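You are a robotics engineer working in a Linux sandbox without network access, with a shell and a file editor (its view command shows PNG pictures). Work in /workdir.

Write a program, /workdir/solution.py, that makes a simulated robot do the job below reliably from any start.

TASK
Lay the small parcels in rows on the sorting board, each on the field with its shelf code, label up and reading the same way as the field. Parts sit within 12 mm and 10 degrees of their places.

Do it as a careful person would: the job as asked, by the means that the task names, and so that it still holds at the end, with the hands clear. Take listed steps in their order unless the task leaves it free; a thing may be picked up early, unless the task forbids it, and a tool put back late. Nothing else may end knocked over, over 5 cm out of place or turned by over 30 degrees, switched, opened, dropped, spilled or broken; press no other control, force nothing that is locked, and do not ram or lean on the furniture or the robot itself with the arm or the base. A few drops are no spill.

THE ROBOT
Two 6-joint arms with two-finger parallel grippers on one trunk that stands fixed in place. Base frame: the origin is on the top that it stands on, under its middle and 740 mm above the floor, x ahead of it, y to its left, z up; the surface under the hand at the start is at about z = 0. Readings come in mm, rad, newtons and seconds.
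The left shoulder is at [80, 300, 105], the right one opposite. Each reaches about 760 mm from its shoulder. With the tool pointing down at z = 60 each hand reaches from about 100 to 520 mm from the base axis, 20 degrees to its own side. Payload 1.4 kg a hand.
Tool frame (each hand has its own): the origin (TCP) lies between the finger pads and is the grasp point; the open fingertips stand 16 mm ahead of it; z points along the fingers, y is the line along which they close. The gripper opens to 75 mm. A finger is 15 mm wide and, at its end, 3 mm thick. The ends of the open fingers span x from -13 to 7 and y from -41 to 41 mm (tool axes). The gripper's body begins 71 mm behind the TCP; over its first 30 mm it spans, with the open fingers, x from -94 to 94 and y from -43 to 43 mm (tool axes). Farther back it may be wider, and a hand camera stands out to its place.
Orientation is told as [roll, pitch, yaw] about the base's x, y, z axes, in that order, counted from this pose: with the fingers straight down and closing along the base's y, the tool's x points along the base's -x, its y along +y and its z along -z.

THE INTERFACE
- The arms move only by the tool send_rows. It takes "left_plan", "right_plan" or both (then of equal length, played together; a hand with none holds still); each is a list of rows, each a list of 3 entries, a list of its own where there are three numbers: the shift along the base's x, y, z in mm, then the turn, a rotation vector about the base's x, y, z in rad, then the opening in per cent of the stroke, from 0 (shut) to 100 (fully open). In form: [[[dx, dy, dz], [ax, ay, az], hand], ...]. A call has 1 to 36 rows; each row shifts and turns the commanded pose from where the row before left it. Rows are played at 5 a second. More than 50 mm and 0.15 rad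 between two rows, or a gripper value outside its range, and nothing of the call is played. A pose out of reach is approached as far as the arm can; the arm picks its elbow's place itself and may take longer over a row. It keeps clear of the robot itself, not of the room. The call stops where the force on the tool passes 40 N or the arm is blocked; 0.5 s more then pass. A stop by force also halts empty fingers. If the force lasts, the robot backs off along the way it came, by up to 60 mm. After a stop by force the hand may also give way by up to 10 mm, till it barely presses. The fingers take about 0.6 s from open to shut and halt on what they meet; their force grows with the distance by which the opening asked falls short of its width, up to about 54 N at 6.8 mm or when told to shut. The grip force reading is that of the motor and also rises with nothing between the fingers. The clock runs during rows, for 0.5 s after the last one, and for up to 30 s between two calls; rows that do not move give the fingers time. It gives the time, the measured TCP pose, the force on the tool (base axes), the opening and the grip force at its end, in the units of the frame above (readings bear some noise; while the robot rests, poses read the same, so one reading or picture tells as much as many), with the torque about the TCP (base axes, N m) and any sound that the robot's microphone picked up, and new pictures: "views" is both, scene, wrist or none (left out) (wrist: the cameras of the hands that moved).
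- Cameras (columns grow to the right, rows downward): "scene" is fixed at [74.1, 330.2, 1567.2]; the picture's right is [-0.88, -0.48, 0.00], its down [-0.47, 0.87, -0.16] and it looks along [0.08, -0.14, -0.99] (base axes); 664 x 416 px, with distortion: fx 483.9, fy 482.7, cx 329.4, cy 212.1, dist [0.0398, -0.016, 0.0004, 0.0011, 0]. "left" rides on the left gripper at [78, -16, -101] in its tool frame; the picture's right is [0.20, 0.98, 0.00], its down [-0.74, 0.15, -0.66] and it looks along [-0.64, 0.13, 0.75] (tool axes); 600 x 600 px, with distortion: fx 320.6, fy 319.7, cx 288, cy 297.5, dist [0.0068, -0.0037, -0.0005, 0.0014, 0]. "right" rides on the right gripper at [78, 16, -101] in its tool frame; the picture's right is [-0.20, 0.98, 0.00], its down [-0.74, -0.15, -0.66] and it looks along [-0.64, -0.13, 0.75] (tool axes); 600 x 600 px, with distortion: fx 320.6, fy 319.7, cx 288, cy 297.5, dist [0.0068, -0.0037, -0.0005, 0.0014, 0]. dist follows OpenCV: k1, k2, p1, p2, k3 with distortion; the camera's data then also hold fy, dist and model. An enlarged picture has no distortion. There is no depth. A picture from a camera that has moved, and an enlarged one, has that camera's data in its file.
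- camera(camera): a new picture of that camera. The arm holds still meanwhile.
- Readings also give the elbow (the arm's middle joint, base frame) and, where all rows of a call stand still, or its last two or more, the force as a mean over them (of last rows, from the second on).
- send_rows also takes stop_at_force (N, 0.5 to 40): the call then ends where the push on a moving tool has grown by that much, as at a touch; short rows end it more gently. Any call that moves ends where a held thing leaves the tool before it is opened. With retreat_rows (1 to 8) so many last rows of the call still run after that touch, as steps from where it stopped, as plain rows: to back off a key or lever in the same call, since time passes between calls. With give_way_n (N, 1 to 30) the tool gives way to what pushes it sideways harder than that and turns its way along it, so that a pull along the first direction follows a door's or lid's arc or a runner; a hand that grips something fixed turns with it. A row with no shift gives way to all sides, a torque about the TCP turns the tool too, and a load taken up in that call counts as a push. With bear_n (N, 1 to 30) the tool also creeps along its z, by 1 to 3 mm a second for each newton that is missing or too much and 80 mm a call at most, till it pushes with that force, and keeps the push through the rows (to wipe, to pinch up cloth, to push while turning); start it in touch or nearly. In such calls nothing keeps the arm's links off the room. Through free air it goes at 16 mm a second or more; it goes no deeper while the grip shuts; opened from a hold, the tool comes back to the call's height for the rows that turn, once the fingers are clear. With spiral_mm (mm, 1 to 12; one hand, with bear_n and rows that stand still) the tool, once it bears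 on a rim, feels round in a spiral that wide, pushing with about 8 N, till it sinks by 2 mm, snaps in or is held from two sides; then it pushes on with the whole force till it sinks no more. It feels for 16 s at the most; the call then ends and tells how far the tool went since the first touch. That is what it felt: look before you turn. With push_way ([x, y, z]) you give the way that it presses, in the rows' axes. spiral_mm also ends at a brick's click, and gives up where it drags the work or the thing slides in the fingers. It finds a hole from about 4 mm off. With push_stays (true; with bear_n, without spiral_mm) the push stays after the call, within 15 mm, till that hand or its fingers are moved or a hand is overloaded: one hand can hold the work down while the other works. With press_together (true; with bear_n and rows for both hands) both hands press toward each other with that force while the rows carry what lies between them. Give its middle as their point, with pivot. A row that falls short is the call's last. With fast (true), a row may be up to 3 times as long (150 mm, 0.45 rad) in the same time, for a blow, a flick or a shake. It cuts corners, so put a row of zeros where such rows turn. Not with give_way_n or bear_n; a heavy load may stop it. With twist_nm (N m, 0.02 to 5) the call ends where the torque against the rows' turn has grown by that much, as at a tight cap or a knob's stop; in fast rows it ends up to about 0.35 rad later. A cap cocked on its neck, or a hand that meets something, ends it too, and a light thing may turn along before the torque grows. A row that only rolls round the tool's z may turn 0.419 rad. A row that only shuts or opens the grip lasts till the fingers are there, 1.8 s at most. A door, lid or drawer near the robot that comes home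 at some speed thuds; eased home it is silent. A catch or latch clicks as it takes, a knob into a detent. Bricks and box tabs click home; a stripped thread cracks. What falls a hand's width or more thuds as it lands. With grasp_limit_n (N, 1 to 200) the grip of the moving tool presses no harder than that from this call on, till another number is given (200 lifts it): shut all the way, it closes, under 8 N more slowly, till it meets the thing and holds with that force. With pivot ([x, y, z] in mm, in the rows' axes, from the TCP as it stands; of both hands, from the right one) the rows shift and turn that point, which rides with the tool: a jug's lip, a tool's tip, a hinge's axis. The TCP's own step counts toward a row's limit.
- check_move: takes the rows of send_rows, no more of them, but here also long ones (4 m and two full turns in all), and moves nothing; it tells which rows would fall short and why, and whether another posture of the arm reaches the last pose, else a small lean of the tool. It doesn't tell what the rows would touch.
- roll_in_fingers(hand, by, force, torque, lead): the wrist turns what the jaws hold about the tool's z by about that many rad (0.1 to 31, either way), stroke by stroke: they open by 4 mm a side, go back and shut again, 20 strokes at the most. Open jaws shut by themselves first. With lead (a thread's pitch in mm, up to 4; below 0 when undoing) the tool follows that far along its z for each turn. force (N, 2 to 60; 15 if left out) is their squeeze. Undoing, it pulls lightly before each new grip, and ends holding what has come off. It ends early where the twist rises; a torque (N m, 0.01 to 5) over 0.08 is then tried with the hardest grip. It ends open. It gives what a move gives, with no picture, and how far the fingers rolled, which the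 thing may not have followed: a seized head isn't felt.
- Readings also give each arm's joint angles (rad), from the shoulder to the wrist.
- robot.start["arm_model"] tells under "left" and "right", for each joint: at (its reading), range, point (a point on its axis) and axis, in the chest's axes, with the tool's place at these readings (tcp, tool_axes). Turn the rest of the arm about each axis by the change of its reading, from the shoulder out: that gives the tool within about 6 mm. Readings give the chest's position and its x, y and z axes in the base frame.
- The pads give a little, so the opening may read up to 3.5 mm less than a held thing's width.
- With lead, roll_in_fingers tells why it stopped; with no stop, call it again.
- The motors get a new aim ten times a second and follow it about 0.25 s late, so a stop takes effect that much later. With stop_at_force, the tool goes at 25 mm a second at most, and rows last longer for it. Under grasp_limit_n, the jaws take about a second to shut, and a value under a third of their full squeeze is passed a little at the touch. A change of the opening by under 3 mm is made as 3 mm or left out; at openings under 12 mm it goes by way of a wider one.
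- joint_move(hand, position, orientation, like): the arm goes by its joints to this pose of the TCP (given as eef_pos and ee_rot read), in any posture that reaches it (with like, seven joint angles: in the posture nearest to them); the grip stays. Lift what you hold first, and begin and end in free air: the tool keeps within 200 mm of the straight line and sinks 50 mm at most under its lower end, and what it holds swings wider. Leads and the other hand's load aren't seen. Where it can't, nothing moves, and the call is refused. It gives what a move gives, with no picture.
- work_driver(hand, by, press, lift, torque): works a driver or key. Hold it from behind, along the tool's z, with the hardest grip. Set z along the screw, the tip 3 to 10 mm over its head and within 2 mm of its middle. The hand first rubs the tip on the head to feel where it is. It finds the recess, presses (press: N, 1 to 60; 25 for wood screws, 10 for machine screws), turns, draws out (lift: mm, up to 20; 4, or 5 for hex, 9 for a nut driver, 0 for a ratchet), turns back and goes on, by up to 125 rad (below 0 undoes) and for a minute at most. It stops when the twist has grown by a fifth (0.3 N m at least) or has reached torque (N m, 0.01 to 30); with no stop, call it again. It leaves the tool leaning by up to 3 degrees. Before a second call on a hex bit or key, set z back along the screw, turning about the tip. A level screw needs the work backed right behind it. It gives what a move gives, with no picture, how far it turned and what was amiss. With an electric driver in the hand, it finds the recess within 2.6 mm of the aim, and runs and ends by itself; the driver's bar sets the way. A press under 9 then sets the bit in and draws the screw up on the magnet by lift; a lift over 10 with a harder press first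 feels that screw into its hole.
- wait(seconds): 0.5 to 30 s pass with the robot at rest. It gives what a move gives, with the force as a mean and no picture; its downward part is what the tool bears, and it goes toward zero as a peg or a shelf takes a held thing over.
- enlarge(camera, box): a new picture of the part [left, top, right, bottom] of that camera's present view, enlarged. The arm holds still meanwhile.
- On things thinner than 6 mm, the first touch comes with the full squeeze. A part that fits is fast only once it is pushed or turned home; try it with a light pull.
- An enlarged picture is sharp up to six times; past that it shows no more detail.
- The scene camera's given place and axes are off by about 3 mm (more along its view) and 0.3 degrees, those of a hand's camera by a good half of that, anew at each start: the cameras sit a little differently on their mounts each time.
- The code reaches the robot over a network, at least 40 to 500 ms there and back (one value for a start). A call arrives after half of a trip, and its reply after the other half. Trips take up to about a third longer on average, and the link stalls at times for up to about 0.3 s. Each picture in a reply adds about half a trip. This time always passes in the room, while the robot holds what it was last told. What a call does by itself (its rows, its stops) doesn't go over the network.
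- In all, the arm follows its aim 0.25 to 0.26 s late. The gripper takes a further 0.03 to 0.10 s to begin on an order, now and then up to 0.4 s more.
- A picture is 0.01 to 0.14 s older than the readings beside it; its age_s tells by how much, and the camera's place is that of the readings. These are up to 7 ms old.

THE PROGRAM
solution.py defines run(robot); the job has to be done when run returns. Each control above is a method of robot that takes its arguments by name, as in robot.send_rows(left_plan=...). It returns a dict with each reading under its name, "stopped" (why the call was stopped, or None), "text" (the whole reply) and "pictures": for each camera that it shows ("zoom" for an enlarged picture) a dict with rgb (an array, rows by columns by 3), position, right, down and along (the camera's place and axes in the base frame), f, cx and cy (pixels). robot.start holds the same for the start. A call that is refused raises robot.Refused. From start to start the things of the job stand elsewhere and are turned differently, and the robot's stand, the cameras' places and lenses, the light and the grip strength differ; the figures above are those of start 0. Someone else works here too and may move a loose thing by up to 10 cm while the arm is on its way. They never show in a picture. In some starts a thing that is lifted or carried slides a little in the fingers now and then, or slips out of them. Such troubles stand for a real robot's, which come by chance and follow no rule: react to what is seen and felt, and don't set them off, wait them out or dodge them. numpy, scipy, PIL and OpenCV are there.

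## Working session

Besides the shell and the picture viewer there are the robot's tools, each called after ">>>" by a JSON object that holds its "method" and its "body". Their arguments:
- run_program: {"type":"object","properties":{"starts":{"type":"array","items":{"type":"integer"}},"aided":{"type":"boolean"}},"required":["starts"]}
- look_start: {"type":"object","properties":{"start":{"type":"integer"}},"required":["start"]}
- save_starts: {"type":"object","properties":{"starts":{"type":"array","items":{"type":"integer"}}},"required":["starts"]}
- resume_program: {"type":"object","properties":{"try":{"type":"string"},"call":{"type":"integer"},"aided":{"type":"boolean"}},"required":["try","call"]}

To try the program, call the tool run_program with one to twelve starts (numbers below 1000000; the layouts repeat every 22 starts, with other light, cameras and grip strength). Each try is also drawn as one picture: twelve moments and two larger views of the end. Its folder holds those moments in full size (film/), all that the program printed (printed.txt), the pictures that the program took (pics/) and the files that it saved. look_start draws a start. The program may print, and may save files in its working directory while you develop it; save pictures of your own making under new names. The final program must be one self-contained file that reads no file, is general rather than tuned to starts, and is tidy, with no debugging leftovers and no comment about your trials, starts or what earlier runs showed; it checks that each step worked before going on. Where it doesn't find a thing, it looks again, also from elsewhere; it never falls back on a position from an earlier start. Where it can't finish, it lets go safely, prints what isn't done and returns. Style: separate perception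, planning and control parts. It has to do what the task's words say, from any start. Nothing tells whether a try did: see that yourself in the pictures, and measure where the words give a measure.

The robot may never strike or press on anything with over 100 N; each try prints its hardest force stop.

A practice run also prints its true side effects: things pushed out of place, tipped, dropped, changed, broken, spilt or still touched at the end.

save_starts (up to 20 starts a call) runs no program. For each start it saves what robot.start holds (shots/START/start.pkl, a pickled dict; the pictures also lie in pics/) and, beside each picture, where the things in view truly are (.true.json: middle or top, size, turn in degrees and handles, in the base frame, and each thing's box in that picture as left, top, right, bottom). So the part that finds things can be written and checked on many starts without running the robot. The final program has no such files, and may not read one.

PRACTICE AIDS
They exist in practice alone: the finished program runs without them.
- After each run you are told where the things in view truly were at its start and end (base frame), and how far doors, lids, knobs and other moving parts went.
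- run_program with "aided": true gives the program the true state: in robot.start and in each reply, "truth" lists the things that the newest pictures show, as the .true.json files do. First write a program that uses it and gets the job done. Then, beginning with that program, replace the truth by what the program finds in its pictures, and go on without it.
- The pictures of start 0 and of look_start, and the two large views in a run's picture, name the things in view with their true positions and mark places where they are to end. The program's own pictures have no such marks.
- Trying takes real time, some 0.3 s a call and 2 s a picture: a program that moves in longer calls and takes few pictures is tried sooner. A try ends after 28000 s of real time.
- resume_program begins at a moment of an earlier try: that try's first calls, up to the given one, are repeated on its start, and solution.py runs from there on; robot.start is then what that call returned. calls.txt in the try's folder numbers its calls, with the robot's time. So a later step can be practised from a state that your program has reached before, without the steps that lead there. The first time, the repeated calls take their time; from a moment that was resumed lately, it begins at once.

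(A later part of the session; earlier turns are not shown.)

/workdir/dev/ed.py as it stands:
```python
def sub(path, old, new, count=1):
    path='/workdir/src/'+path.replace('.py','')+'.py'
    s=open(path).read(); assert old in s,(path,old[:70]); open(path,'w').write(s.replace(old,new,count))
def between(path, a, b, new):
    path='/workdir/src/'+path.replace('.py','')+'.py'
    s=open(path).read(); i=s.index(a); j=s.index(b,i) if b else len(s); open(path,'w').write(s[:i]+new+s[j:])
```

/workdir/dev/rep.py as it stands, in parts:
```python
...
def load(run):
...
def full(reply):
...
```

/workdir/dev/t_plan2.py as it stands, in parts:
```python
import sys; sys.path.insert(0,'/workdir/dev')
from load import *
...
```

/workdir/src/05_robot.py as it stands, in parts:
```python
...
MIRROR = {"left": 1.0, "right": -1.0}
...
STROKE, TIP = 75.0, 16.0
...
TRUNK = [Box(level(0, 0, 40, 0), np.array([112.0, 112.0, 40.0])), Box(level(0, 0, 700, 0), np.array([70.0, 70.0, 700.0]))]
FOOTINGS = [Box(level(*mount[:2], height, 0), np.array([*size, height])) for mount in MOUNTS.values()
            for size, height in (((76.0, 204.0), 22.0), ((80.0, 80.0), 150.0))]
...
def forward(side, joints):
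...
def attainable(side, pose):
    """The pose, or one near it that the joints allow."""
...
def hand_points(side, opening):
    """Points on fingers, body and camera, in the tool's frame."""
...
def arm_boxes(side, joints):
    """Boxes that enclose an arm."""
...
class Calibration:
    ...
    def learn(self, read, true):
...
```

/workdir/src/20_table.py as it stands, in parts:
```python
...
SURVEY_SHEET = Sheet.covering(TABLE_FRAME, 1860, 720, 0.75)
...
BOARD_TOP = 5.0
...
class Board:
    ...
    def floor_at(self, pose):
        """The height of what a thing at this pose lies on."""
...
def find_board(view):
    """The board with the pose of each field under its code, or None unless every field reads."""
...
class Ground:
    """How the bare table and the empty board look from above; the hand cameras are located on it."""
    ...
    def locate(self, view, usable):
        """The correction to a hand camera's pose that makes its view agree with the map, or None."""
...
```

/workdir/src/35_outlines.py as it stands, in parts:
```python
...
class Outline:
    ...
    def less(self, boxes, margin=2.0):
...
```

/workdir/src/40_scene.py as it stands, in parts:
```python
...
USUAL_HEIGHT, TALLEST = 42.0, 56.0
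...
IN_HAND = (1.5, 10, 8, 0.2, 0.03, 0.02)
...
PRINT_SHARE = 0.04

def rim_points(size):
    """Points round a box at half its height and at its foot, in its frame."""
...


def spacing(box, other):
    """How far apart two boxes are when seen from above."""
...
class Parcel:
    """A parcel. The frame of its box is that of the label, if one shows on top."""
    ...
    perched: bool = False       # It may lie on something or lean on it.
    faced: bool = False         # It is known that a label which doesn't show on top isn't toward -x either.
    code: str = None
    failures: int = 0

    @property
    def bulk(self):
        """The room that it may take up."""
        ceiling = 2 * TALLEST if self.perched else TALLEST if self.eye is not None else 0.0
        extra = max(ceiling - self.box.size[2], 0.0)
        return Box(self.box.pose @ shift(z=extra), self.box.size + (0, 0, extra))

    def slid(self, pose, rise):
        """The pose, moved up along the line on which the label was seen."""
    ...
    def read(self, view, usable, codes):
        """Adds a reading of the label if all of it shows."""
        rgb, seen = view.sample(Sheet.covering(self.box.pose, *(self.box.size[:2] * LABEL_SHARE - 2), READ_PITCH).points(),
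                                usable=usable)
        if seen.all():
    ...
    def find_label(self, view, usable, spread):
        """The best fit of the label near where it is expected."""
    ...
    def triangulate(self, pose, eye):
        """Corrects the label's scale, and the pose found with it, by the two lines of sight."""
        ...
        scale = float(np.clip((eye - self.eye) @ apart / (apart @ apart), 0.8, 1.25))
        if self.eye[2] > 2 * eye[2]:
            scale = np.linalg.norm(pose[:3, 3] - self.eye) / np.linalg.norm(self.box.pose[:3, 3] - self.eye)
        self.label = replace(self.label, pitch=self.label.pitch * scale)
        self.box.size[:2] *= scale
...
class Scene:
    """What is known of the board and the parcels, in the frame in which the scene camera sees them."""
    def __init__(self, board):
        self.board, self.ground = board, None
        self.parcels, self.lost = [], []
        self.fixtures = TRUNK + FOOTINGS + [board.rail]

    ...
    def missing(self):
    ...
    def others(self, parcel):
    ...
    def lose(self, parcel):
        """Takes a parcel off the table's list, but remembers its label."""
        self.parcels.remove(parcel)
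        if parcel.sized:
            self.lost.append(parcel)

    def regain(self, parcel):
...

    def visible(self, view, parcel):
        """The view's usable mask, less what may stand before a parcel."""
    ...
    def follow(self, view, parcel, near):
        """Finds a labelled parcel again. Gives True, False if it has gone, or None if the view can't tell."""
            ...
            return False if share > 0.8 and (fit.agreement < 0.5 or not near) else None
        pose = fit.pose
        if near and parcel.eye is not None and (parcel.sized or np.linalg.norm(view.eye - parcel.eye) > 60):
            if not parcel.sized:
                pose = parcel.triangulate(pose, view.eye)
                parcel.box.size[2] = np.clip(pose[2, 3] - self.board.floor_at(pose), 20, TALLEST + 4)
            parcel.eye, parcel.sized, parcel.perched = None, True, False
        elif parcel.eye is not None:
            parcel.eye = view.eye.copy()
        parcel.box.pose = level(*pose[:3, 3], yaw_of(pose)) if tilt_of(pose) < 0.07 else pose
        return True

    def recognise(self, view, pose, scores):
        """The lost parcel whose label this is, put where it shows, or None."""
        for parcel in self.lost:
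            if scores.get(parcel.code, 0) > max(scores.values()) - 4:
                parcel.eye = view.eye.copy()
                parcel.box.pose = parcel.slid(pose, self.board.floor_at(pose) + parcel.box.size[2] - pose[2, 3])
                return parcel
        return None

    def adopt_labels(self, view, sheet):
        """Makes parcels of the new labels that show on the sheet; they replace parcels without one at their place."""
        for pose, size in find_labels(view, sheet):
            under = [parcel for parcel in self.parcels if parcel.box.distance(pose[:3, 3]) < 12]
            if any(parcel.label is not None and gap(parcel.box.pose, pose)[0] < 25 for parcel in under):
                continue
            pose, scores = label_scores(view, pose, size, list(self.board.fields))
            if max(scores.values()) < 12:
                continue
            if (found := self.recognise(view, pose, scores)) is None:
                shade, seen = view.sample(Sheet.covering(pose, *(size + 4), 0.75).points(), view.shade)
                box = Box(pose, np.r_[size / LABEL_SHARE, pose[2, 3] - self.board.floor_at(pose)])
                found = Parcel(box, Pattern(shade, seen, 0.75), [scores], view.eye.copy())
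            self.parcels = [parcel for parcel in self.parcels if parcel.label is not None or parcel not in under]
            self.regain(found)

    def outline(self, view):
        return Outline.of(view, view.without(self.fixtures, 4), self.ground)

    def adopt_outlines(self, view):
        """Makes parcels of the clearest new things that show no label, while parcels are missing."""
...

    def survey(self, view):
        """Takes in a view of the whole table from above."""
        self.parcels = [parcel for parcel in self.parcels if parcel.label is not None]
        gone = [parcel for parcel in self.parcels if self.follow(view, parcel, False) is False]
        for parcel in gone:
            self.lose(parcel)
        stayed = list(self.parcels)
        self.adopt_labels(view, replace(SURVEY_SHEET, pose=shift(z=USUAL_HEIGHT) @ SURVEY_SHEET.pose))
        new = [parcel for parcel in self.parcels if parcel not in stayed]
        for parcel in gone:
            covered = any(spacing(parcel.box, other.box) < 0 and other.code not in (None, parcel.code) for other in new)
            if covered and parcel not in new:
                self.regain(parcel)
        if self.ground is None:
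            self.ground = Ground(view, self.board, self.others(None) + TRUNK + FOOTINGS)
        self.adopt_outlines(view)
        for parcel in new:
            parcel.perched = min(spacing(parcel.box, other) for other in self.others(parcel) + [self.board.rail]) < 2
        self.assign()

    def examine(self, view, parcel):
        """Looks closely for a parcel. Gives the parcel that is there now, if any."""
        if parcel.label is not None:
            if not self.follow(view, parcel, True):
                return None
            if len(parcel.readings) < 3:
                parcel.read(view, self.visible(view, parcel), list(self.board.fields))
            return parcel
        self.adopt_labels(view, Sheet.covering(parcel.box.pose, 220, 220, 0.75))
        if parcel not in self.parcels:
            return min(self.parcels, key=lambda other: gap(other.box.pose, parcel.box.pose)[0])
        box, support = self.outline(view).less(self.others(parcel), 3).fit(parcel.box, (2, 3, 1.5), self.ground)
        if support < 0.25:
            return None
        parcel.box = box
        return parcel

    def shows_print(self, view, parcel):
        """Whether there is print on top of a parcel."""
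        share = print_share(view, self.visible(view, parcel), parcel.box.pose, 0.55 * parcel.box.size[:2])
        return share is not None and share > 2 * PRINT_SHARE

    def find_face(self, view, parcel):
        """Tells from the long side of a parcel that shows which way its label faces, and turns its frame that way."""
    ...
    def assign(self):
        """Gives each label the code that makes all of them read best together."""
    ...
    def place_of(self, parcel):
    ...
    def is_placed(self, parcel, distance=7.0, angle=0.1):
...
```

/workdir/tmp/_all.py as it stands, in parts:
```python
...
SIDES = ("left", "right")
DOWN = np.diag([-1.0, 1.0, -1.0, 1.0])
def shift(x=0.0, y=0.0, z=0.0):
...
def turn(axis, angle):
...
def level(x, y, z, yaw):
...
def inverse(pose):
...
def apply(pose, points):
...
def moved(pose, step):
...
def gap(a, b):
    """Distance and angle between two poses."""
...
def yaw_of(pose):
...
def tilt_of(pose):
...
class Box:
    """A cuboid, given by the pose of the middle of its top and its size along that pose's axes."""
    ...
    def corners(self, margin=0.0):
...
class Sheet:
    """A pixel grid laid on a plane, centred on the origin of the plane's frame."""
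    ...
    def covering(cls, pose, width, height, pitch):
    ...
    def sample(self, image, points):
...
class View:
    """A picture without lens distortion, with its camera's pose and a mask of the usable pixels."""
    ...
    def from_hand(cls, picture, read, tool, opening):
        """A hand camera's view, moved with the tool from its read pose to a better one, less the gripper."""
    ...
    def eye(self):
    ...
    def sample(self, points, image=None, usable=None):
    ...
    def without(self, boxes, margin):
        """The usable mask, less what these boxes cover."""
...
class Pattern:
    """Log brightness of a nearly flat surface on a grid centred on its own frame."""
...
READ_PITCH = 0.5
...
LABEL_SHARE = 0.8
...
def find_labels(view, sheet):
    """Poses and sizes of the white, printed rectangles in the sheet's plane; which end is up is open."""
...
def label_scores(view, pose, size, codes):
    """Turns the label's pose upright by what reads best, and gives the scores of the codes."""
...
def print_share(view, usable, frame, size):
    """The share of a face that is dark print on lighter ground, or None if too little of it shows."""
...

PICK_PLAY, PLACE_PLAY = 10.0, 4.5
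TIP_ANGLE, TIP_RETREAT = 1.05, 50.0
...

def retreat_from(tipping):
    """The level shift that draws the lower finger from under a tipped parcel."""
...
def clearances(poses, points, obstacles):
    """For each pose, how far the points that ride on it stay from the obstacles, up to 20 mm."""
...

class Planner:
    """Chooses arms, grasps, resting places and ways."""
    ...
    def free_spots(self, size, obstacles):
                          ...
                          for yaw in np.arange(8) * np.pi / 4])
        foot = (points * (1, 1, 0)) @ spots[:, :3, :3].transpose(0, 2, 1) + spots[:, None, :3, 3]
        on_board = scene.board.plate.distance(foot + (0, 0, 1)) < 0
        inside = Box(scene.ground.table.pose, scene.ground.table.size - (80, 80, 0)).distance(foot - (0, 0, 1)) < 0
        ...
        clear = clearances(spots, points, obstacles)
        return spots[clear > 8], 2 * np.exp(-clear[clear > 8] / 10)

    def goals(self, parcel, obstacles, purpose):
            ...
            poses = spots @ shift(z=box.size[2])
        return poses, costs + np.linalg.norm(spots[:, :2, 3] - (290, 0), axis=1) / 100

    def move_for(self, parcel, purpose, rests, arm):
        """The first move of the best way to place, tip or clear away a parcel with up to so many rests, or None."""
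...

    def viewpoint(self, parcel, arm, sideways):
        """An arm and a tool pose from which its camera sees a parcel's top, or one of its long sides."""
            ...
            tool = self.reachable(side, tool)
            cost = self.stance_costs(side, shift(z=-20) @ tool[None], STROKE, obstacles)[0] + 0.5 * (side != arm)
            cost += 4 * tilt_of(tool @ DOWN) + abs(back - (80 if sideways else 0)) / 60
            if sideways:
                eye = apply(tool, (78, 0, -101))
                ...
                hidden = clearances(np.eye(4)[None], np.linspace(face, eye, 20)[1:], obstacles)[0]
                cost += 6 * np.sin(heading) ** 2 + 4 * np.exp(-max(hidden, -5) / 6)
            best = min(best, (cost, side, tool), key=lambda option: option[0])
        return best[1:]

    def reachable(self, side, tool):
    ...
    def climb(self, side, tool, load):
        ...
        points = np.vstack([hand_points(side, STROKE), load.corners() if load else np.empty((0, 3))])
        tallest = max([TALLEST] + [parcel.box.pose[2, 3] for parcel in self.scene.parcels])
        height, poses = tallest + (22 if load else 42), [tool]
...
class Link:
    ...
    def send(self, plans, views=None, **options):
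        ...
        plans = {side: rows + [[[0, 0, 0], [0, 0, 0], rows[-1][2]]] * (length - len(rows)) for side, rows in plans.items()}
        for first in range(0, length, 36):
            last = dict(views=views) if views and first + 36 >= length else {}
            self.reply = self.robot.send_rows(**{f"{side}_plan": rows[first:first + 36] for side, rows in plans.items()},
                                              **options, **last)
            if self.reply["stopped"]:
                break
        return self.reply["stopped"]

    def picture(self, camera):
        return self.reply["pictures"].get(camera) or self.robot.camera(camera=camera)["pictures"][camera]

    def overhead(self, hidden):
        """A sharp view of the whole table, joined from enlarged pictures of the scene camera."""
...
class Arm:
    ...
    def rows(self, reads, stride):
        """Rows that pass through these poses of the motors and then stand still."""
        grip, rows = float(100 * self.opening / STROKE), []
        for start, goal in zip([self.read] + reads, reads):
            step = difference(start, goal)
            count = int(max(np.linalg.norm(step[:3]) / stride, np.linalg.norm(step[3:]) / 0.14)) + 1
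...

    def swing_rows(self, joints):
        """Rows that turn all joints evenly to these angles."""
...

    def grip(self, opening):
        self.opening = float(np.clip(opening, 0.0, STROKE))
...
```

```bash
cd /workdir; cat > tmp/e3.py <<'E'
import sys; sys.path.insert(0,'/workdir/dev')
from ed import *
F='40_scene'
sub(F,'''        if self.eye[2] > 2 * eye[2]:
            scale = np.linalg.norm(pose[:3, 3] - self.eye) / np.linalg.norm(self.box.pose[:3, 3] - self.eye)
''','')
sub(F,'''    faced: bool = False         # It is known that a label which doesn't show on top isn't toward -x either.
''','''    printed: bool = False       # There is print on top, though no label was made out.
    faced: bool = False         # It is known that a label which doesn't show on top isn't toward -x either.
''')
sub(F,'''        self.parcels, self.lost = [], []
''','''        self.parcels, self.lost, self.mirages = [], [], []
''')
sub(F,'''        if parcel.sized:
            self.lost.append(parcel)
''','''        if parcel.sized and parcel.label is not None:
            self.lost.append(parcel)
''')
sub(F,'''    def visible(self, view, parcel):''','''    def touches(self, parcel):
        return min(spacing(parcel.box, other) for other in self.others(parcel) + [self.board.rail]) < 2

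    def visible(self, view, parcel):''')
between(F,'        pose = fit.pose\n        if near and parcel.eye','    def outline(self','''        pose = fit.pose
        if near and parcel.eye is not None and (parcel.sized or np.linalg.norm(view.eye - parcel.eye) > 60):
            pose = pose if parcel.sized else parcel.triangulate(pose, view.eye)
            parcel.eye = None
        flat = tilt_of(pose) < 0.07
        parcel.box.pose = level(*pose[:3, 3], yaw_of(pose)) if flat else pose
        if near and parcel.eye is None:
            if not parcel.sized or (flat and not self.touches(parcel)):
                parcel.box.size[2] = np.clip(pose[2, 3] - self.board.floor_at(pose), 20, TALLEST + 4)
            parcel.sized, parcel.perched = True, False
        return True

    def recognise(self, view, pose, size, scores):
        """The lost parcel whose label this is, put where it shows, or None."""
        for parcel in self.lost:
            alike = np.abs(size / parcel.label_size - 1).min() < 0.06
            if alike and scores.get(parcel.code, 0) > max(scores.values()) - 3:
                parcel.eye = view.eye.copy()
                parcel.box.pose = parcel.slid(pose, self.board.floor_at(pose) + parcel.box.size[2] - pose[2, 3])
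                return parcel
        return None

    def adopt_labels(self, view, sheet):
        """Makes parcels of the new labels that show on the sheet; they replace parcels without one at their place."""
        for pose, size in find_labels(view, sheet):
            if any(parcel.label is not None and gap(parcel.box.pose, pose)[0] < 25 for parcel in self.parcels):
                continue
            pose, scores = label_scores(view, pose, size, list(self.board.fields))
            if max(scores.values()) < 12:
                continue
            under = [parcel for parcel in self.parcels if parcel.label is None and parcel.box.distance(pose[:3, 3]) < 12]
            if (found := self.recognise(view, pose, size, scores)) is None:
                shade, seen = view.sample(Sheet.covering(pose, *(size + 4), 0.75).points(), view.shade)
                box = Box(pose, np.r_[size / LABEL_SHARE, pose[2, 3] - self.board.floor_at(pose)])
                sized = any(parcel.sized for parcel in under)
                found = Parcel(box, Pattern(shade, seen, 0.75), [scores], None if sized else view.eye.copy(), sized)
            self.parcels = [parcel for parcel in self.parcels if parcel not in under]
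            self.regain(found)

''')
sub(F,'''    def slid(self''','''    @property
    def label_size(self):
        return np.array(self.label.shade.shape[::-1]) * self.label.pitch - 4

    def slid(self''')
sub(F,'''Sheet.covering(self.box.pose, *(self.box.size[:2] * LABEL_SHARE - 2), READ_PITCH).points(),
                                usable=usable)''','''Sheet.covering(self.box.pose, *(self.label_size - 2), READ_PITCH).points(), usable=usable)''')
between(F,'    def adopt_outlines','    def examine','''    def survey(self, view):
        """Takes in a view of the whole table from above."""
        blanks = [parcel for parcel in self.parcels if parcel.label is None]
        self.parcels = [parcel for parcel in self.parcels if parcel.label is not None]
        gone = [parcel for parcel in self.parcels if self.follow(view, parcel, False) is False]
        for parcel in gone:
            self.lose(parcel)
        stayed = list(self.parcels)
        self.adopt_labels(view, replace(SURVEY_SHEET, pose=shift(z=USUAL_HEIGHT) @ SURVEY_SHEET.pose))
        new = [parcel for parcel in self.parcels if parcel not in stayed]
        for parcel in gone:
            covers = [other for other in self.parcels if other.sized and spacing(parcel.box, other.box) < 0]
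            if covers and parcel not in new and self.missing > 0:
                self.regain(parcel)
        if self.ground is None:
            self.ground = Ground(view, self.board, self.others(None) + TRUNK + FOOTINGS)
        if self.missing > 0:
            outline = self.outline(view).less([parcel.bulk for parcel in self.parcels] + self.mirages, 5)
            for box in outline.boxes(self.ground)[:self.missing]:
                before = [parcel.failures for parcel in blanks if gap(parcel.box.pose, box.pose)[0] < 30]
                self.parcels.append(Parcel(box, failures=max(before, default=0)))
        for parcel in new:
            parcel.perched = self.touches(parcel)
        self.assign()

    def search(self, view, spot):
        """Takes in a hand camera's view of the table round a spot."""
        self.adopt_labels(view, Sheet.covering(spot, 300, 300, 0.75))
        boxes = self.outline(view).less([parcel.bulk for parcel in self.parcels], 8).boxes(self.ground)
        self.parcels += [Parcel(box) for box in boxes if gap(box.pose, spot)[0] < 120][:max(self.missing, 0)]
        self.assign()

''')
between(F,'        box, support = self.outline(view).less(self.others(parcel), 3)','    def find_face','''        box, support = self.outline(view).less(self.others(parcel), 3).fit(parcel.box, (2, 3, 1.5), self.ground)
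        if support < 0.25:
            self.mirages.append(Box(parcel.box.pose, parcel.box.size * (0.6, 0.6, 1)))
            return None
        share = print_share(view, self.visible(view, parcel), box.pose, 0.55 * box.size[:2])
        parcel.box, parcel.printed = box, share is not None and share > 2 * PRINT_SHARE
        return parcel

''')

F='50_planning'
between(F,'PICK_PLAY, PLACE_PLAY','def retreat_from','''PICK_PLAYS, PLACE_PLAY = (10.0, 8.0, 6.0, 4.5, 3.0), 5.0
TIP_RETREAT = 50.0
LOOK_HEIGHT = 115.0
MOVE_COST, AWKWARD = 4.0, 6.0
MIDDLE = np.array([290.0, 0.0])
# Sideways leans of a grasp, for the edge of the reach; the parcel follows the fingers as they shut.
LEANS = np.array([0.0, 0.12, -0.12, 0.24, -0.24, 0.35, -0.35])


@dataclass(eq=False)
class Move:
    """One arm takes a parcel by a grasp, given in the parcel's frame, and lets go of it at a pose."""
    side: str
    grasp: np.ndarray
    goal: np.ndarray
    purpose: str
    cost: float


def aim_for(parcel):
    return "place" if parcel.label is not None else "clear" if parcel.printed else "tip"


def grip_depth(box, purpose):
    """How far below a parcel's top the fingers end."""
    return np.clip(box.size[2] - (17 if purpose == "tip" else 9), 15, 29)


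def grasps_for(box, purpose):
    """Tool poses in a parcel's frame, closing across its width, with the cost of each."""
    poses, costs = [], []
    for heading, pitch, along, shallow in itertools.product(
            (90, -90), (0, 10, 20, 30, 40, -10, -20), (0, -15, 15, -32, 32), (False, True)):
        depth = 15.0 if shallow else grip_depth(box, purpose)
        poses.append(turn("z", np.radians(heading)) @ shift(x=along, z=TIP - depth) @ turn("y", -np.radians(pitch)) @ DOWN)
        costs.append((pitch / 20) ** 2 + abs(along) / 12 + AWKWARD * (shallow + (abs(along) > 20)))
    return np.array(poses), np.array(costs)


def tipped(box, spot):
    """The pose in which a parcel is held over one edge, about to lie down on a spot with its x up."""
    width, _, height = box.size
    angle = np.clip(np.arctan2(width, height) + 0.28, 1.05, 1.35)
    finger_room = (PLACE_PLAY + 4) * np.sin(angle) - (height - grip_depth(box, "tip")) * np.cos(angle)
    return spot @ shift(x=height / 2, z=max(finger_room + 2, 0)) @ turn("y", -angle) @ shift(x=width / 2, z=height)


''')
between(F,'def rim_points','class Planner','')
sub(F,'''        return spots[clear > 8], 2 * np.exp(-clear[clear > 8] / 10)
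''','''        costs = 2 * np.exp(-clear / 10) + np.linalg.norm(spots[:, :2, 3] - MIDDLE, axis=1) / 150
        return spots[clear > 8], costs[clear > 8]
''')
sub(F,'''spots[:, None, :3, 3]
        on_board = scene.board.plate.distance(foot + (0, 0, 1)) < 0''','''spots[:, None, :3, 3]
        on_board = scene.board.plate.distance(foot + (0, 0, 1)) < 0''')
sub(F,'''        return poses, costs + np.linalg.norm(spots[:, :2, 3] - (290, 0), axis=1) / 100
''','''        return poses, costs
''')
between(F,'    def move_for','    def viewpoint','''    def first_grasps(self, box, purpose, obstacles):
        """The grasps worth weighing, the cost of each as such, and for each arm and grasp its best lean and the cost of that."""
        grasps, costs = grasps_for(box, purpose)
        leans = np.array([shift(z=20 * abs(lean) - 12) @ turn("y", lean) @ shift(z=12) for lean in LEANS])
        leaning = self.hold_costs(box.pose @ leans, grasps, box.size[0] + 2 * PLACE_PLAY, obstacles) + 30 * np.abs(LEANS)[:, None]
        kept = costs < AWKWARD
        kept[np.argsort(costs + leaning.reshape(-1, len(grasps)).min(0))[:6]] = True
        leaning = leaning[:, np.tile(kept, 2)]
        return grasps[kept], costs[kept], leans[leaning.argmin(0)], leaning.min(0)

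    def move_for(self, parcel, purpose, rests, arm):
        """The first move of the best way to place, tip or clear away a parcel with up to so many rests, or None."""
        box, obstacles = parcel.box, self.obstacles(parcel)
        grasps, grasp_costs, leans, lean_costs = self.first_grasps(box, purpose, obstacles)
        goals, goal_costs = self.goals(parcel, obstacles, purpose)
        if not len(goals) or np.isinf(lean_costs).all():
            return None
        wide, narrow = box.size[0] + 2 * PICK_PLAYS[0], box.size[0] + 2 * PLACE_PLAY
        taking = np.tile(grasp_costs, 2) + MOVE_COST
        ending = self.hold_costs(goals, grasps, narrow, obstacles) + goal_costs[:, None]
        if purpose == "tip":
            ending += self.hold_costs(np.array([retreat_from(goal) @ goal for goal in goals]), grasps, narrow, obstacles)
        first = taking + lean_costs + np.repeat([0.4 * (side != arm) for side in SIDES], len(grasps))
        options = [(first + ending, goals, purpose)]
        if rests and options[0][0].min() > 2.3 * MOVE_COST:
            spots, spot_costs = self.free_spots(box.size, obstacles)
            spots = spots @ shift(z=box.size[2])
            resting, onward = self.hold_costs(spots, grasps, wide, obstacles), ending.min(0)
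            for _ in range(rests if len(spots) else 0):
                by_spot = resting + ((resting + taking + onward).min(1) + spot_costs)[:, None]
                options.append((first + by_spot, spots, "rest"))
                onward = by_spot.min(0)
        costs, poses, purpose = min(options, key=lambda option: option[0].min())
        row, column = np.unravel_index(costs.argmin(), costs.shape)
        if np.isinf(costs[row, column]):
            return None
        return Move(SIDES[column // len(grasps)], leans[column] @ grasps[column % len(grasps)], poses[row], purpose, costs[row, column])

    def next_move(self, parcels, arm):
        """Which parcel to move now, why, and how. Those that need room to rest or turn go while the middle is free."""
        def urgency(parcel):
            if parcel.box.corners()[:, 2].max() > parcel.box.size[2] + BOARD_TOP + 7:
                return parcel.failures - 2, 0, 0.0
            if parcel.label is None:
                return parcel.failures - 1, 0, 0.0
            x, y = self.scene.place_of(parcel)[:2, 3]
            move = self.move_for(parcel, "place", 0, arm)
            if move is None or move.cost > 2.3 * MOVE_COST:
                return parcel.failures, 2, -abs(y) - x
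            return parcel.failures, 1 if abs(y) > 150 else 3, 500 * (move.side != arm) - x

        for parcel in sorted(parcels, key=urgency):
            if move := self.move_for(parcel, aim_for(parcel), 2, arm):
                return parcel, aim_for(parcel), move
        return None

    def clearing_move(self, stuck, arm):
        """A move that takes a parcel away which lies on the field of one that is stuck, or close beside that."""
        places = [Box(self.scene.place_of(parcel), parcel.box.size) for parcel in stuck if parcel.code is not None]
        for near, margin in ((places, 8), ([parcel.box for parcel in stuck], 25)):
            for parcel in self.scene.parcels:
                in_the_way = any(spacing(parcel.box, box) < margin for box in near if box is not parcel.box)
                if in_the_way and parcel.failures < MOST_FAILURES and (move := self.move_for(parcel, "clear", 1, arm)):
                    return parcel, "clear", move
        return None

    def opening_for(self, parcel, move):
        """The opening with which the fingers pass best between a parcel and its neighbours."""
        tool, width, obstacles = (parcel.box.pose @ move.grasp)[None], parcel.box.size[0], self.obstacles(parcel)

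        def room(play):
            points = hand_points(move.side, width + 2 * play)
            return min(play, clearances(tool, points, obstacles)[0] + 1, apply(tool[0], points)[:, 2].min() + 3)

        return min(width + 2 * max(PICK_PLAYS, key=room), STROKE)

    def search_spots(self):
        """Places spread over the part of the table that the arms reach, in the order of a sweep."""
        spots = [level(x, y, USUAL_HEIGHT, 0) for y in range(-660, 661, 165) for x in (110, 260, 410)]
        return [spot for spot in spots if self.scene.ground.table.distance(spot[:3, 3] * (1, 1, 0)) < 30
                and min(box.distance(spot[:3, 3]) for box in TRUNK + FOOTINGS) > 20]

''')
sub(F,'''MOVE_COST, AWKWARD = 4.0, 6.0
''','''MOVE_COST, AWKWARD = 4.0, 6.0
MOST_FAILURES = 5
''')
sub(F,'''[0] + 0.5 * (side != arm)
            cost += 4 * tilt_of(tool @ DOWN) + abs(back - (80 if sideways else 0)) / 60
''','''[0] + 2.0 * (side != arm)
            cost += 4 * tilt_of(tool @ DOWN) + abs(back - (80 if sideways else 0)) / 60
''')
sub(F,'''                cost += 6 * np.sin(heading) ** 2 + 4 * np.exp(-max(hidden, -5) / 6)
''','''                cost += 6 * np.sin(heading) ** 2 + 4 * np.exp(-max(hidden, -5) / 6)
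            else:
                cost += 1.5 * np.cos(heading) ** 2
''')
sub(F,'''[parcel.box.pose[2, 3] for parcel in self.scene.parcels])''','''[parcel.bulk.corners()[:, 2].max() for parcel in self.scene.parcels])''')

F='60_control'
between(F,'        for first in range(0, length, 36):','    def picture','''        for first in range(0, length, 36):
            last = dict(views=views) if views and first + 36 >= length else {}
            try:
                self.reply = self.robot.send_rows(
                    **{f"{side}_plan": rows[first:first + 36] for side, rows in plans.items()}, **options, **last)
            except self.robot.Refused as refusal:
                return f"refused: {refusal}"
            if reason := self.reply["stopped"] or next((key for key in self.reply if "out of reach" in key), None):
                return reason
        return None

''')
sub(F,'''        grip, rows = float(100 * self.opening / STROKE), []
''','''        grip, rows = float(100 * self.opening / STROKE), []
        reads = [attainable(self.side, pose) for pose in reads]
''')
between(F,'    def swing_rows','    def grip','''    def go(self, poses, stride=48.0, **options):
        """Goes through true poses in free air, and makes sure that it got there."""
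        stopped = self.follow(poses, stride, **options)
        if stopped or gap(self.tool, poses[-1])[0] > 35:
            raise Setback(f"the {self.side} arm didn't get through ({stopped})")

    def feel_to(self, poses, slack=3.5):
        """Goes slowly through true poses where it may meet something. Gives by how much it falls short."""
        self.follow(poses, 6.0, stop_at_force=TOUCH_FORCE, views="wrist")
        if slack < gap(self.tool, poses[-1])[0] < 12:
            self.follow(poses[-1:], 6.0, stop_at_force=TOUCH_FORCE, views="wrist")
        return gap(self.tool, poses[-1])[0]

    def swing_rows(self, joints):
        """Rows that turn all joints evenly to these angles."""
        count = int(np.abs(joints - self.joints).max() / 0.09) + 2
        return self.rows([forward(self.side, q) for q in np.linspace(self.joints, joints, count)[1:]], 48.0)

''')
E
python3 tmp/e3.py
cat > src/70_job.py <<'E'
# ======================================================================================
# The job
# ======================================================================================

# Postures of the left arm, out of the other's way and the scene camera's; the right one mirrors them.
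PARKS = (np.array([2.0, -0.1, 1.65, 1.4, 0.0, 0.0]), np.array([0.9, -0.5, 1.9, 1.4, 0.0, 0.0]))
LAST_STRETCH = 40.0
MOST_STEPS, MOST_SETBACKS = 90, 25


class Job:
    def __init__(self, robot):
        self.link = Link(robot)
        self.arms = {side: Arm(self.link, side) for side in SIDES}
        self.scene = self.planner = None
        self.working = None     # The arm that moved last.
        self.current = None     # The parcel that was dealt with last.
        self.held = None        # Its box in the tool's frame and the tool's pose as it was taken, while it is held.
        self.surveyed = self.swept = False

    # ---- Moving about

    def rise(self, arm, **options):
        """Lifts an empty hand above the parcels."""
        poses = self.planner.climb(arm.side, arm.tool, None)[1:] if self.planner else []
        if poses:
            arm.go(poses, 21.0, **options)

    def park(self, sides, posture=PARKS[0]):
        plans = {}
        for arm in (self.arms[side] for side in sides):
            joints = posture * (MIRROR[arm.side], 1, 1, 1, 1, 1)
            if np.abs(arm.joints - joints).max() > 0.15:
                self.rise(arm)
                arm.opening = STROKE
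                plans[arm.side] = arm.swing_rows(joints)
        if plans and (stopped := self.link.send(plans)):
            raise Setback(f"parking was stopped ({stopped})")

    def travel(self, side, goal, load=None):
        """Takes an arm to above a tool pose and gives its camera's view from there."""
        arm = self.arms[side]
        self.park([other for other in SIDES if other != side])
        self.working = side
        arm.go(self.planner.route(side, arm.tool, goal, load), views="wrist")
        return self.look(arm, load)

    def view(self, arm):
        return View.from_hand(self.link.picture(arm.side), arm.read, arm.tool, arm.width)

    def look(self, arm, load=None):
        """The hand camera's view, located on the ground where that is possible."""
        tool, view = arm.tool, self.view(arm)
        hidden = self.scene.others(None) + self.scene.fixtures + ([Box(tool @ load.pose, load.size)] if load else [])
        correction = self.scene.ground.locate(view, view.without(hidden, 5))
        if correction is not None:
            arm.calibration.learn(arm.read, correction @ tool)
            view.pose = correction @ view.pose
        return view

    def lower(self, arm, pose, load=None, **options):
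        """Brings the tool straight down to a pose that is clear of the parcels."""
        above = self.planner.climb(arm.side, pose, load)[:0:-1]
        arm.go([step for step in above if step[2, 3] < arm.tool[2, 3] + 5] + [pose], 21.0, **options)

    # ---- Finding things

    def survey(self):
        """Looks over the whole table; where parcels are missing, also with the arms elsewhere and from the hands."""
        for posture in PARKS:
            self.park(SIDES, posture)
            hidden = TRUNK + [box for arm in self.arms.values() for box in arm_boxes(arm.side, arm.joints)]
            view = self.link.overhead(hidden)
            if self.scene is None and (board := find_board(view)) is not None:
                self.scene = Scene(board)
                self.planner = Planner(self.scene, {side: arm.calibration for side, arm in self.arms.items()})
            if self.scene is not None:
                self.scene.survey(view)
                if self.scene.missing <= 0:
                    break
        if self.scene is None:
            raise Setback("the board's fields can't be made out")
        self.surveyed = True

    def sweep(self):
        """Has the hand cameras go over the table till no parcel is missing."""
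        self.swept, self.surveyed = True, False
        for spot in self.planner.search_spots():
            side, tool = self.planner.viewpoint(Parcel(Box(spot, np.full(3, USUAL_HEIGHT))), self.working, False)
            if side is not None and self.scene.missing > 0:
                self.scene.search(self.travel(side, tool), spot)

    def confirm(self, view, parcel):
        """The parcel that a close view shows at this one's place."""
        found = self.scene.examine(view, parcel)
        if found is None:
            raise Setback("a parcel isn't where it was expected")
        self.scene.assign()
        self.current = found
        return found

    def inspect(self, parcel, sideways):
        """Has a hand camera look at a parcel's top, or at one of its long sides."""
        side, tool = self.planner.viewpoint(parcel, self.working, sideways)
        if side is None:
            raise Setback("a parcel can't be looked at")
        self.arms[side].opening = STROKE
        view = self.travel(side, tool)
        if self.confirm(view, parcel).label is None and sideways:
            self.scene.find_face(view, parcel)

    # ---- Moving parcels

    def approach(self, parcel, aim, move):
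        """Hovers over the grasp until a close look confirms the move. Gives that move, or None if it is off."""
        for _ in range(3):
            arm, tool, before = self.arms[move.side], parcel.box.pose @ move.grasp, aim_for(parcel)
            arm.opening = STROKE
            found = self.confirm(self.travel(move.side, tool), parcel)
            if found is not parcel or aim_for(parcel) != before or (aim == "place" and self.scene.is_placed(parcel)):
                return None
            move = self.planner.move_for(parcel, aim, 2, move.side)
            if move is None:
                break
            distance, angle = gap(tool, parcel.box.pose @ move.grasp)
            if move.side == arm.side and distance < 45 and angle < 0.45:
                return move
        parcel.failures += 1
        return None

    def keep_in_sight(self, arm, parcel, leeway):
        """Follows a parcel's label from close by, so that the fingers are aimed by the same view."""
        pose = parcel.box.pose
        if parcel.label is not None:
            seen = self.scene.follow(self.view(arm), parcel, True)
            distance, angle = gap(pose, parcel.box.pose)
            if seen is False or distance > leeway or angle > 0.35:
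                raise Setback("a parcel has moved from under the hand")

    def pick(self, parcel, move):
        """Takes hold of a parcel."""
        arm, box = self.arms[move.side], parcel.box

        def over_grasp():
            return self.planner.reachable(move.side, box.pose @ shift(z=LAST_STRETCH) @ move.grasp)

        arm.opening = self.planner.opening_for(parcel, move)
        self.lower(arm, over_grasp(), views="wrist")
        self.keep_in_sight(arm, parcel, 25)
        if arm.feel_to([over_grasp(), box.pose @ move.grasp]) > 8:
            raise Setback("the fingers can't get down beside a parcel")
        self.keep_in_sight(arm, parcel, 12)
        arm.grip(0.0)
        if abs(arm.width - box.size[0]) > 10:
            raise Setback("the fingers didn't close on the parcel")
        pose = inverse(arm.tool) @ box.pose
        across = np.sign(pose[1, 0]) * np.array([0.0, 1.0, 0.0])
        pose = moved(pose, np.r_[0.0, -pose[1, 3], 0.0, np.cross(pose[:3, 0], across)])
        box.size[0], parcel.eye, parcel.sized = arm.width + 0.5, None, True
        self.scene.lose(parcel)
        self.held = Box(pose, box.size), arm.tool

    def set_down(self, parcel, goal):
        """Carries the held parcel to a pose and opens the fingers there."""
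        arm, (load, _) = self.arms[self.working], self.held
        view = self.travel(arm.side, goal @ inverse(load.pose), load)
        if arm.width < load.size[0] - 10:
            raise Setback("a parcel has slipped from the fingers")
        if parcel.label is not None:
            parcel.box.pose = arm.tool @ load.pose
            fit = parcel.find_label(view, view.usable, IN_HAND)
            if fit.agreement > 0.68:
                load.pose = inverse(arm.tool) @ fit.pose
        tool = self.planner.reachable(arm.side, goal @ inverse(load.pose))
        sunk = Box(goal, load.size).corners()[:, 2].min() - Box(tool @ load.pose, load.size).corners()[:, 2].min()
        tool = shift(z=sunk - 0.5) @ tool
        self.lower(arm, self.planner.reachable(arm.side, shift(z=LAST_STRETCH) @ tool), load)
        if arm.feel_to([tool]) > 10 or arm.width < load.size[0] - 10:
            raise Setback("a parcel can't be set down")
        parcel.box.pose, self.held = arm.tool @ load.pose, None
        arm.grip(load.size[0] + 2 * PLACE_PLAY)
        self.scene.regain(parcel)

    def carry_out(self, parcel, move):
        """Moves a parcel and checks how it has come to lie."""
        arm = self.arms[move.side]
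        self.pick(parcel, move)
        self.set_down(parcel, move.goal)
        if move.purpose == "tip":
            spot = move.goal @ inverse(tipped(parcel.box, np.eye(4)))
            parcel.box, parcel.faced = Box(spot @ shift(x=-5, z=parcel.box.size[0]), parcel.box.size[::-1].copy()), False
            arm.go([retreat_from(move.goal) @ arm.tool], 8.0)
            self.rise(arm)
            self.inspect(parcel, False)
        else:
            self.rise(arm, views="wrist")
            self.confirm(self.look(arm), parcel)

    def let_go(self):
        """Leaves the hands empty. A parcel that is still held goes back, or else down where it is."""
        if self.held is not None:
            arm, (load, taken_at) = self.arms[self.working], self.held
            try:
                if arm.width > load.size[0] - 10:
                    self.set_down(self.current, taken_at @ load.pose)
            except Setback:
                if arm.width > load.size[0] - 10:
                    height = Box(arm.tool @ load.pose, load.size).corners()[:, 2].min()
                    arm.feel_to([shift(z=BOARD_TOP - height) @ arm.tool])
            self.held = None
        for arm in self.arms.values():
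            if arm.opening == 0.0 and arm.width > 12:
                arm.grip(arm.width + 2 * PLACE_PLAY)

    # ---- The whole

    def step(self):
        """Does the next thing that is to be done; False if there is none."""
        scene, planner = self.scene, self.planner
        pending = [parcel for parcel in scene.parcels if not scene.is_placed(parcel) and parcel.failures < MOST_FAILURES
                   and (parcel.label is None or parcel.code is not None)]
        if perched := [parcel for parcel in pending if parcel.perched]:
            self.current, self.surveyed = perched[0], False
            self.inspect(perched[0], False)
            return True
        blank = any(parcel.label is None for parcel in pending)
        begun = [parcel for parcel in pending if parcel is self.current and (parcel.label is None or not blank)]
        choice = planner.next_move(begun, self.working) or planner.next_move(pending, self.working)
        choice = choice or planner.clearing_move(pending, self.working)
        if choice is None:
            return False
        parcel, aim, move = choice
        self.current, self.surveyed = parcel, False
        if aim == "tip" and not parcel.faced:
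            self.inspect(parcel, True)
        elif (move := self.approach(parcel, aim, move)) is not None:
            self.carry_out(parcel, move)
            if aim == "clear":
                self.current.failures += 1
                self.current = None
        return True

    def work(self):
        """Goes on till a look over the whole table shows nothing more that can be done."""
        setbacks, unsure = 0, True
        for _ in range(MOST_STEPS):
            try:
                if unsure:
                    self.let_go()
                    self.current = None
                    self.survey()
                    unsure = False
                elif self.step():
                    continue
                elif not self.surveyed:
                    unsure = True
                elif self.scene.missing > 0 and not self.swept:
                    self.sweep()
                else:
                    return
            except (Setback, np.linalg.LinAlgError, cv2.error) as setback:
                print(f"Looking again: {setback}.")
                setbacks, unsure = setbacks + 1, True
                if self.current is not None:
                    self.current.failures += 1
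                if setbacks >= (MOST_SETBACKS if self.scene else 3):
                    return

    def finish(self):
        """Clears the hands and tells how things stand."""
        try:
            self.let_go()
            self.park(SIDES)
        except Setback as setback:
            print(f"The arms aren't parked: {setback}.")
        if self.scene is None:
            print("Nothing is done: the board wasn't found.")
            return
        done = {parcel.code for parcel in self.scene.parcels if self.scene.is_placed(parcel, 11.0, 0.16)}
        undone = [code for code in self.scene.board.fields if code not in done]
        print(f"Not done: {', '.join(undone)}." if undone else "Every parcel lies on its field.")


def run(robot):
    job = Job(robot)
    job.work()
    job.finish()
E
cat dev/t_plan2.py
```

```text
import sys; sys.path.insert(0,'/workdir/dev')
from load import *
import json,types
CODES=[f'{a}-{b}' for a in (8,11) for b in range(1,7)]
def things(st):
    import glob
    out=[t for t in json.load(open(f'/workdir/shots/{st}/pics/000_scene.true.json'))['things'] if 'parcel' in t['name']]
    return out
SIZES=[(52,108,50),(50,104,42),(46,88,54),(54,100,36),(48,110,46),(52,92,40),(48,98,33),(54,106,45),(46,102,38),(50,86,48),(52,96,31),(47,94,43)]
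LEFT={0,2,4,6,7,10}
def make(st,flip=0):
    tr=things(st); ps=[]
    for t in tr:
        k=int(np.argmin([np.abs(np.array(s)-t['size']).sum() for s in SIZES])); t['k']=k
    yl=min(t['centre'][1] for t in tr if t['k'] in LEFT); yr=max(t['centre'][1] for t in tr if t['k'] not in LEFT)
    yc=(yl+yr)/2
    fields={c:level(240+140*(k//6),yc-177.5+71*(k%6),3,np.pi/2) for k,c in enumerate(CODES)}
    mid=level(319,yc,3,np.pi/2)
    b=Board(Box(mid,np.array([440,290,3.])),Box(mid@shift(y=150,z=19),np.array([440,14,22.])),fields)
    sc=Scene(b); sc.ground=types.SimpleNamespace(table=Box(level(200,yc,0,0),np.array([600,1200,40.])))
    for t in tr:
        w,l,h=SIZES[t['k']]
        if t['tilt']: p=Parcel(Box(level(*t['centre'][:2],w,np.radians(np.random.RandomState(st+t['k']).uniform(-25,25)+90+180*flip)),np.array([h,l,w],float)),faced=True)
        else: p=Parcel(Box(level(*t['centre'][:2],h,np.radians(t['yaw'])),np.array([w,l,h],float)),label=1,code=CODES[t['k']])
        p.k=t['k']; sc.parcels.append(p)
    return sc,yc
if __name__=='__main__':
  for st in map(int,sys.argv[1:]):
    sc,yc=make(st,st%2); pl=Planner(sc,{s:Calibration(s) for s in SIDES}); arm=None; cur=None; out=[]; t0=time.time()
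    for n in range(40):
        pend=[p for p in sc.parcels if not sc.is_placed(p)]
        pend=[p for p in pend if p.label is None] or pend
        c=pl.next_move([p for p in pend if p is cur],arm) or pl.next_move(pend,arm) or pl.clearing_move(pend,arm)
        if c is None: break
        p,aim,m=c
        cur,arm=p,m.side
        out.append(f"{CODES[p.k]}{m.side[0].upper()}{m.purpose[0]}{np.degrees(tilt_of(m.grasp@DOWN)):.0f}/{m.cost:.0f}")
        if m.purpose=='tip':
            spot=m.goal@inverse(tipped(p.box,np.eye(4))); p.box=Box(spot@shift(z=p.box.size[0]),p.box.size[::-1].copy()); p.label=1; p.code=CODES[p.k]
        else: p.box.pose=m.goal
    print(st,'yc',yc,len(sc.parcels),'moves',len(out),'left',[(CODES[p.k],p.box.pose[:2,3].round(),round(np.degrees(yaw_of(p.box.pose)))) for p in sc.parcels if not sc.is_placed(p)],'t %.0f'%(time.time()-t0),' '.join(out),flush=True)
```

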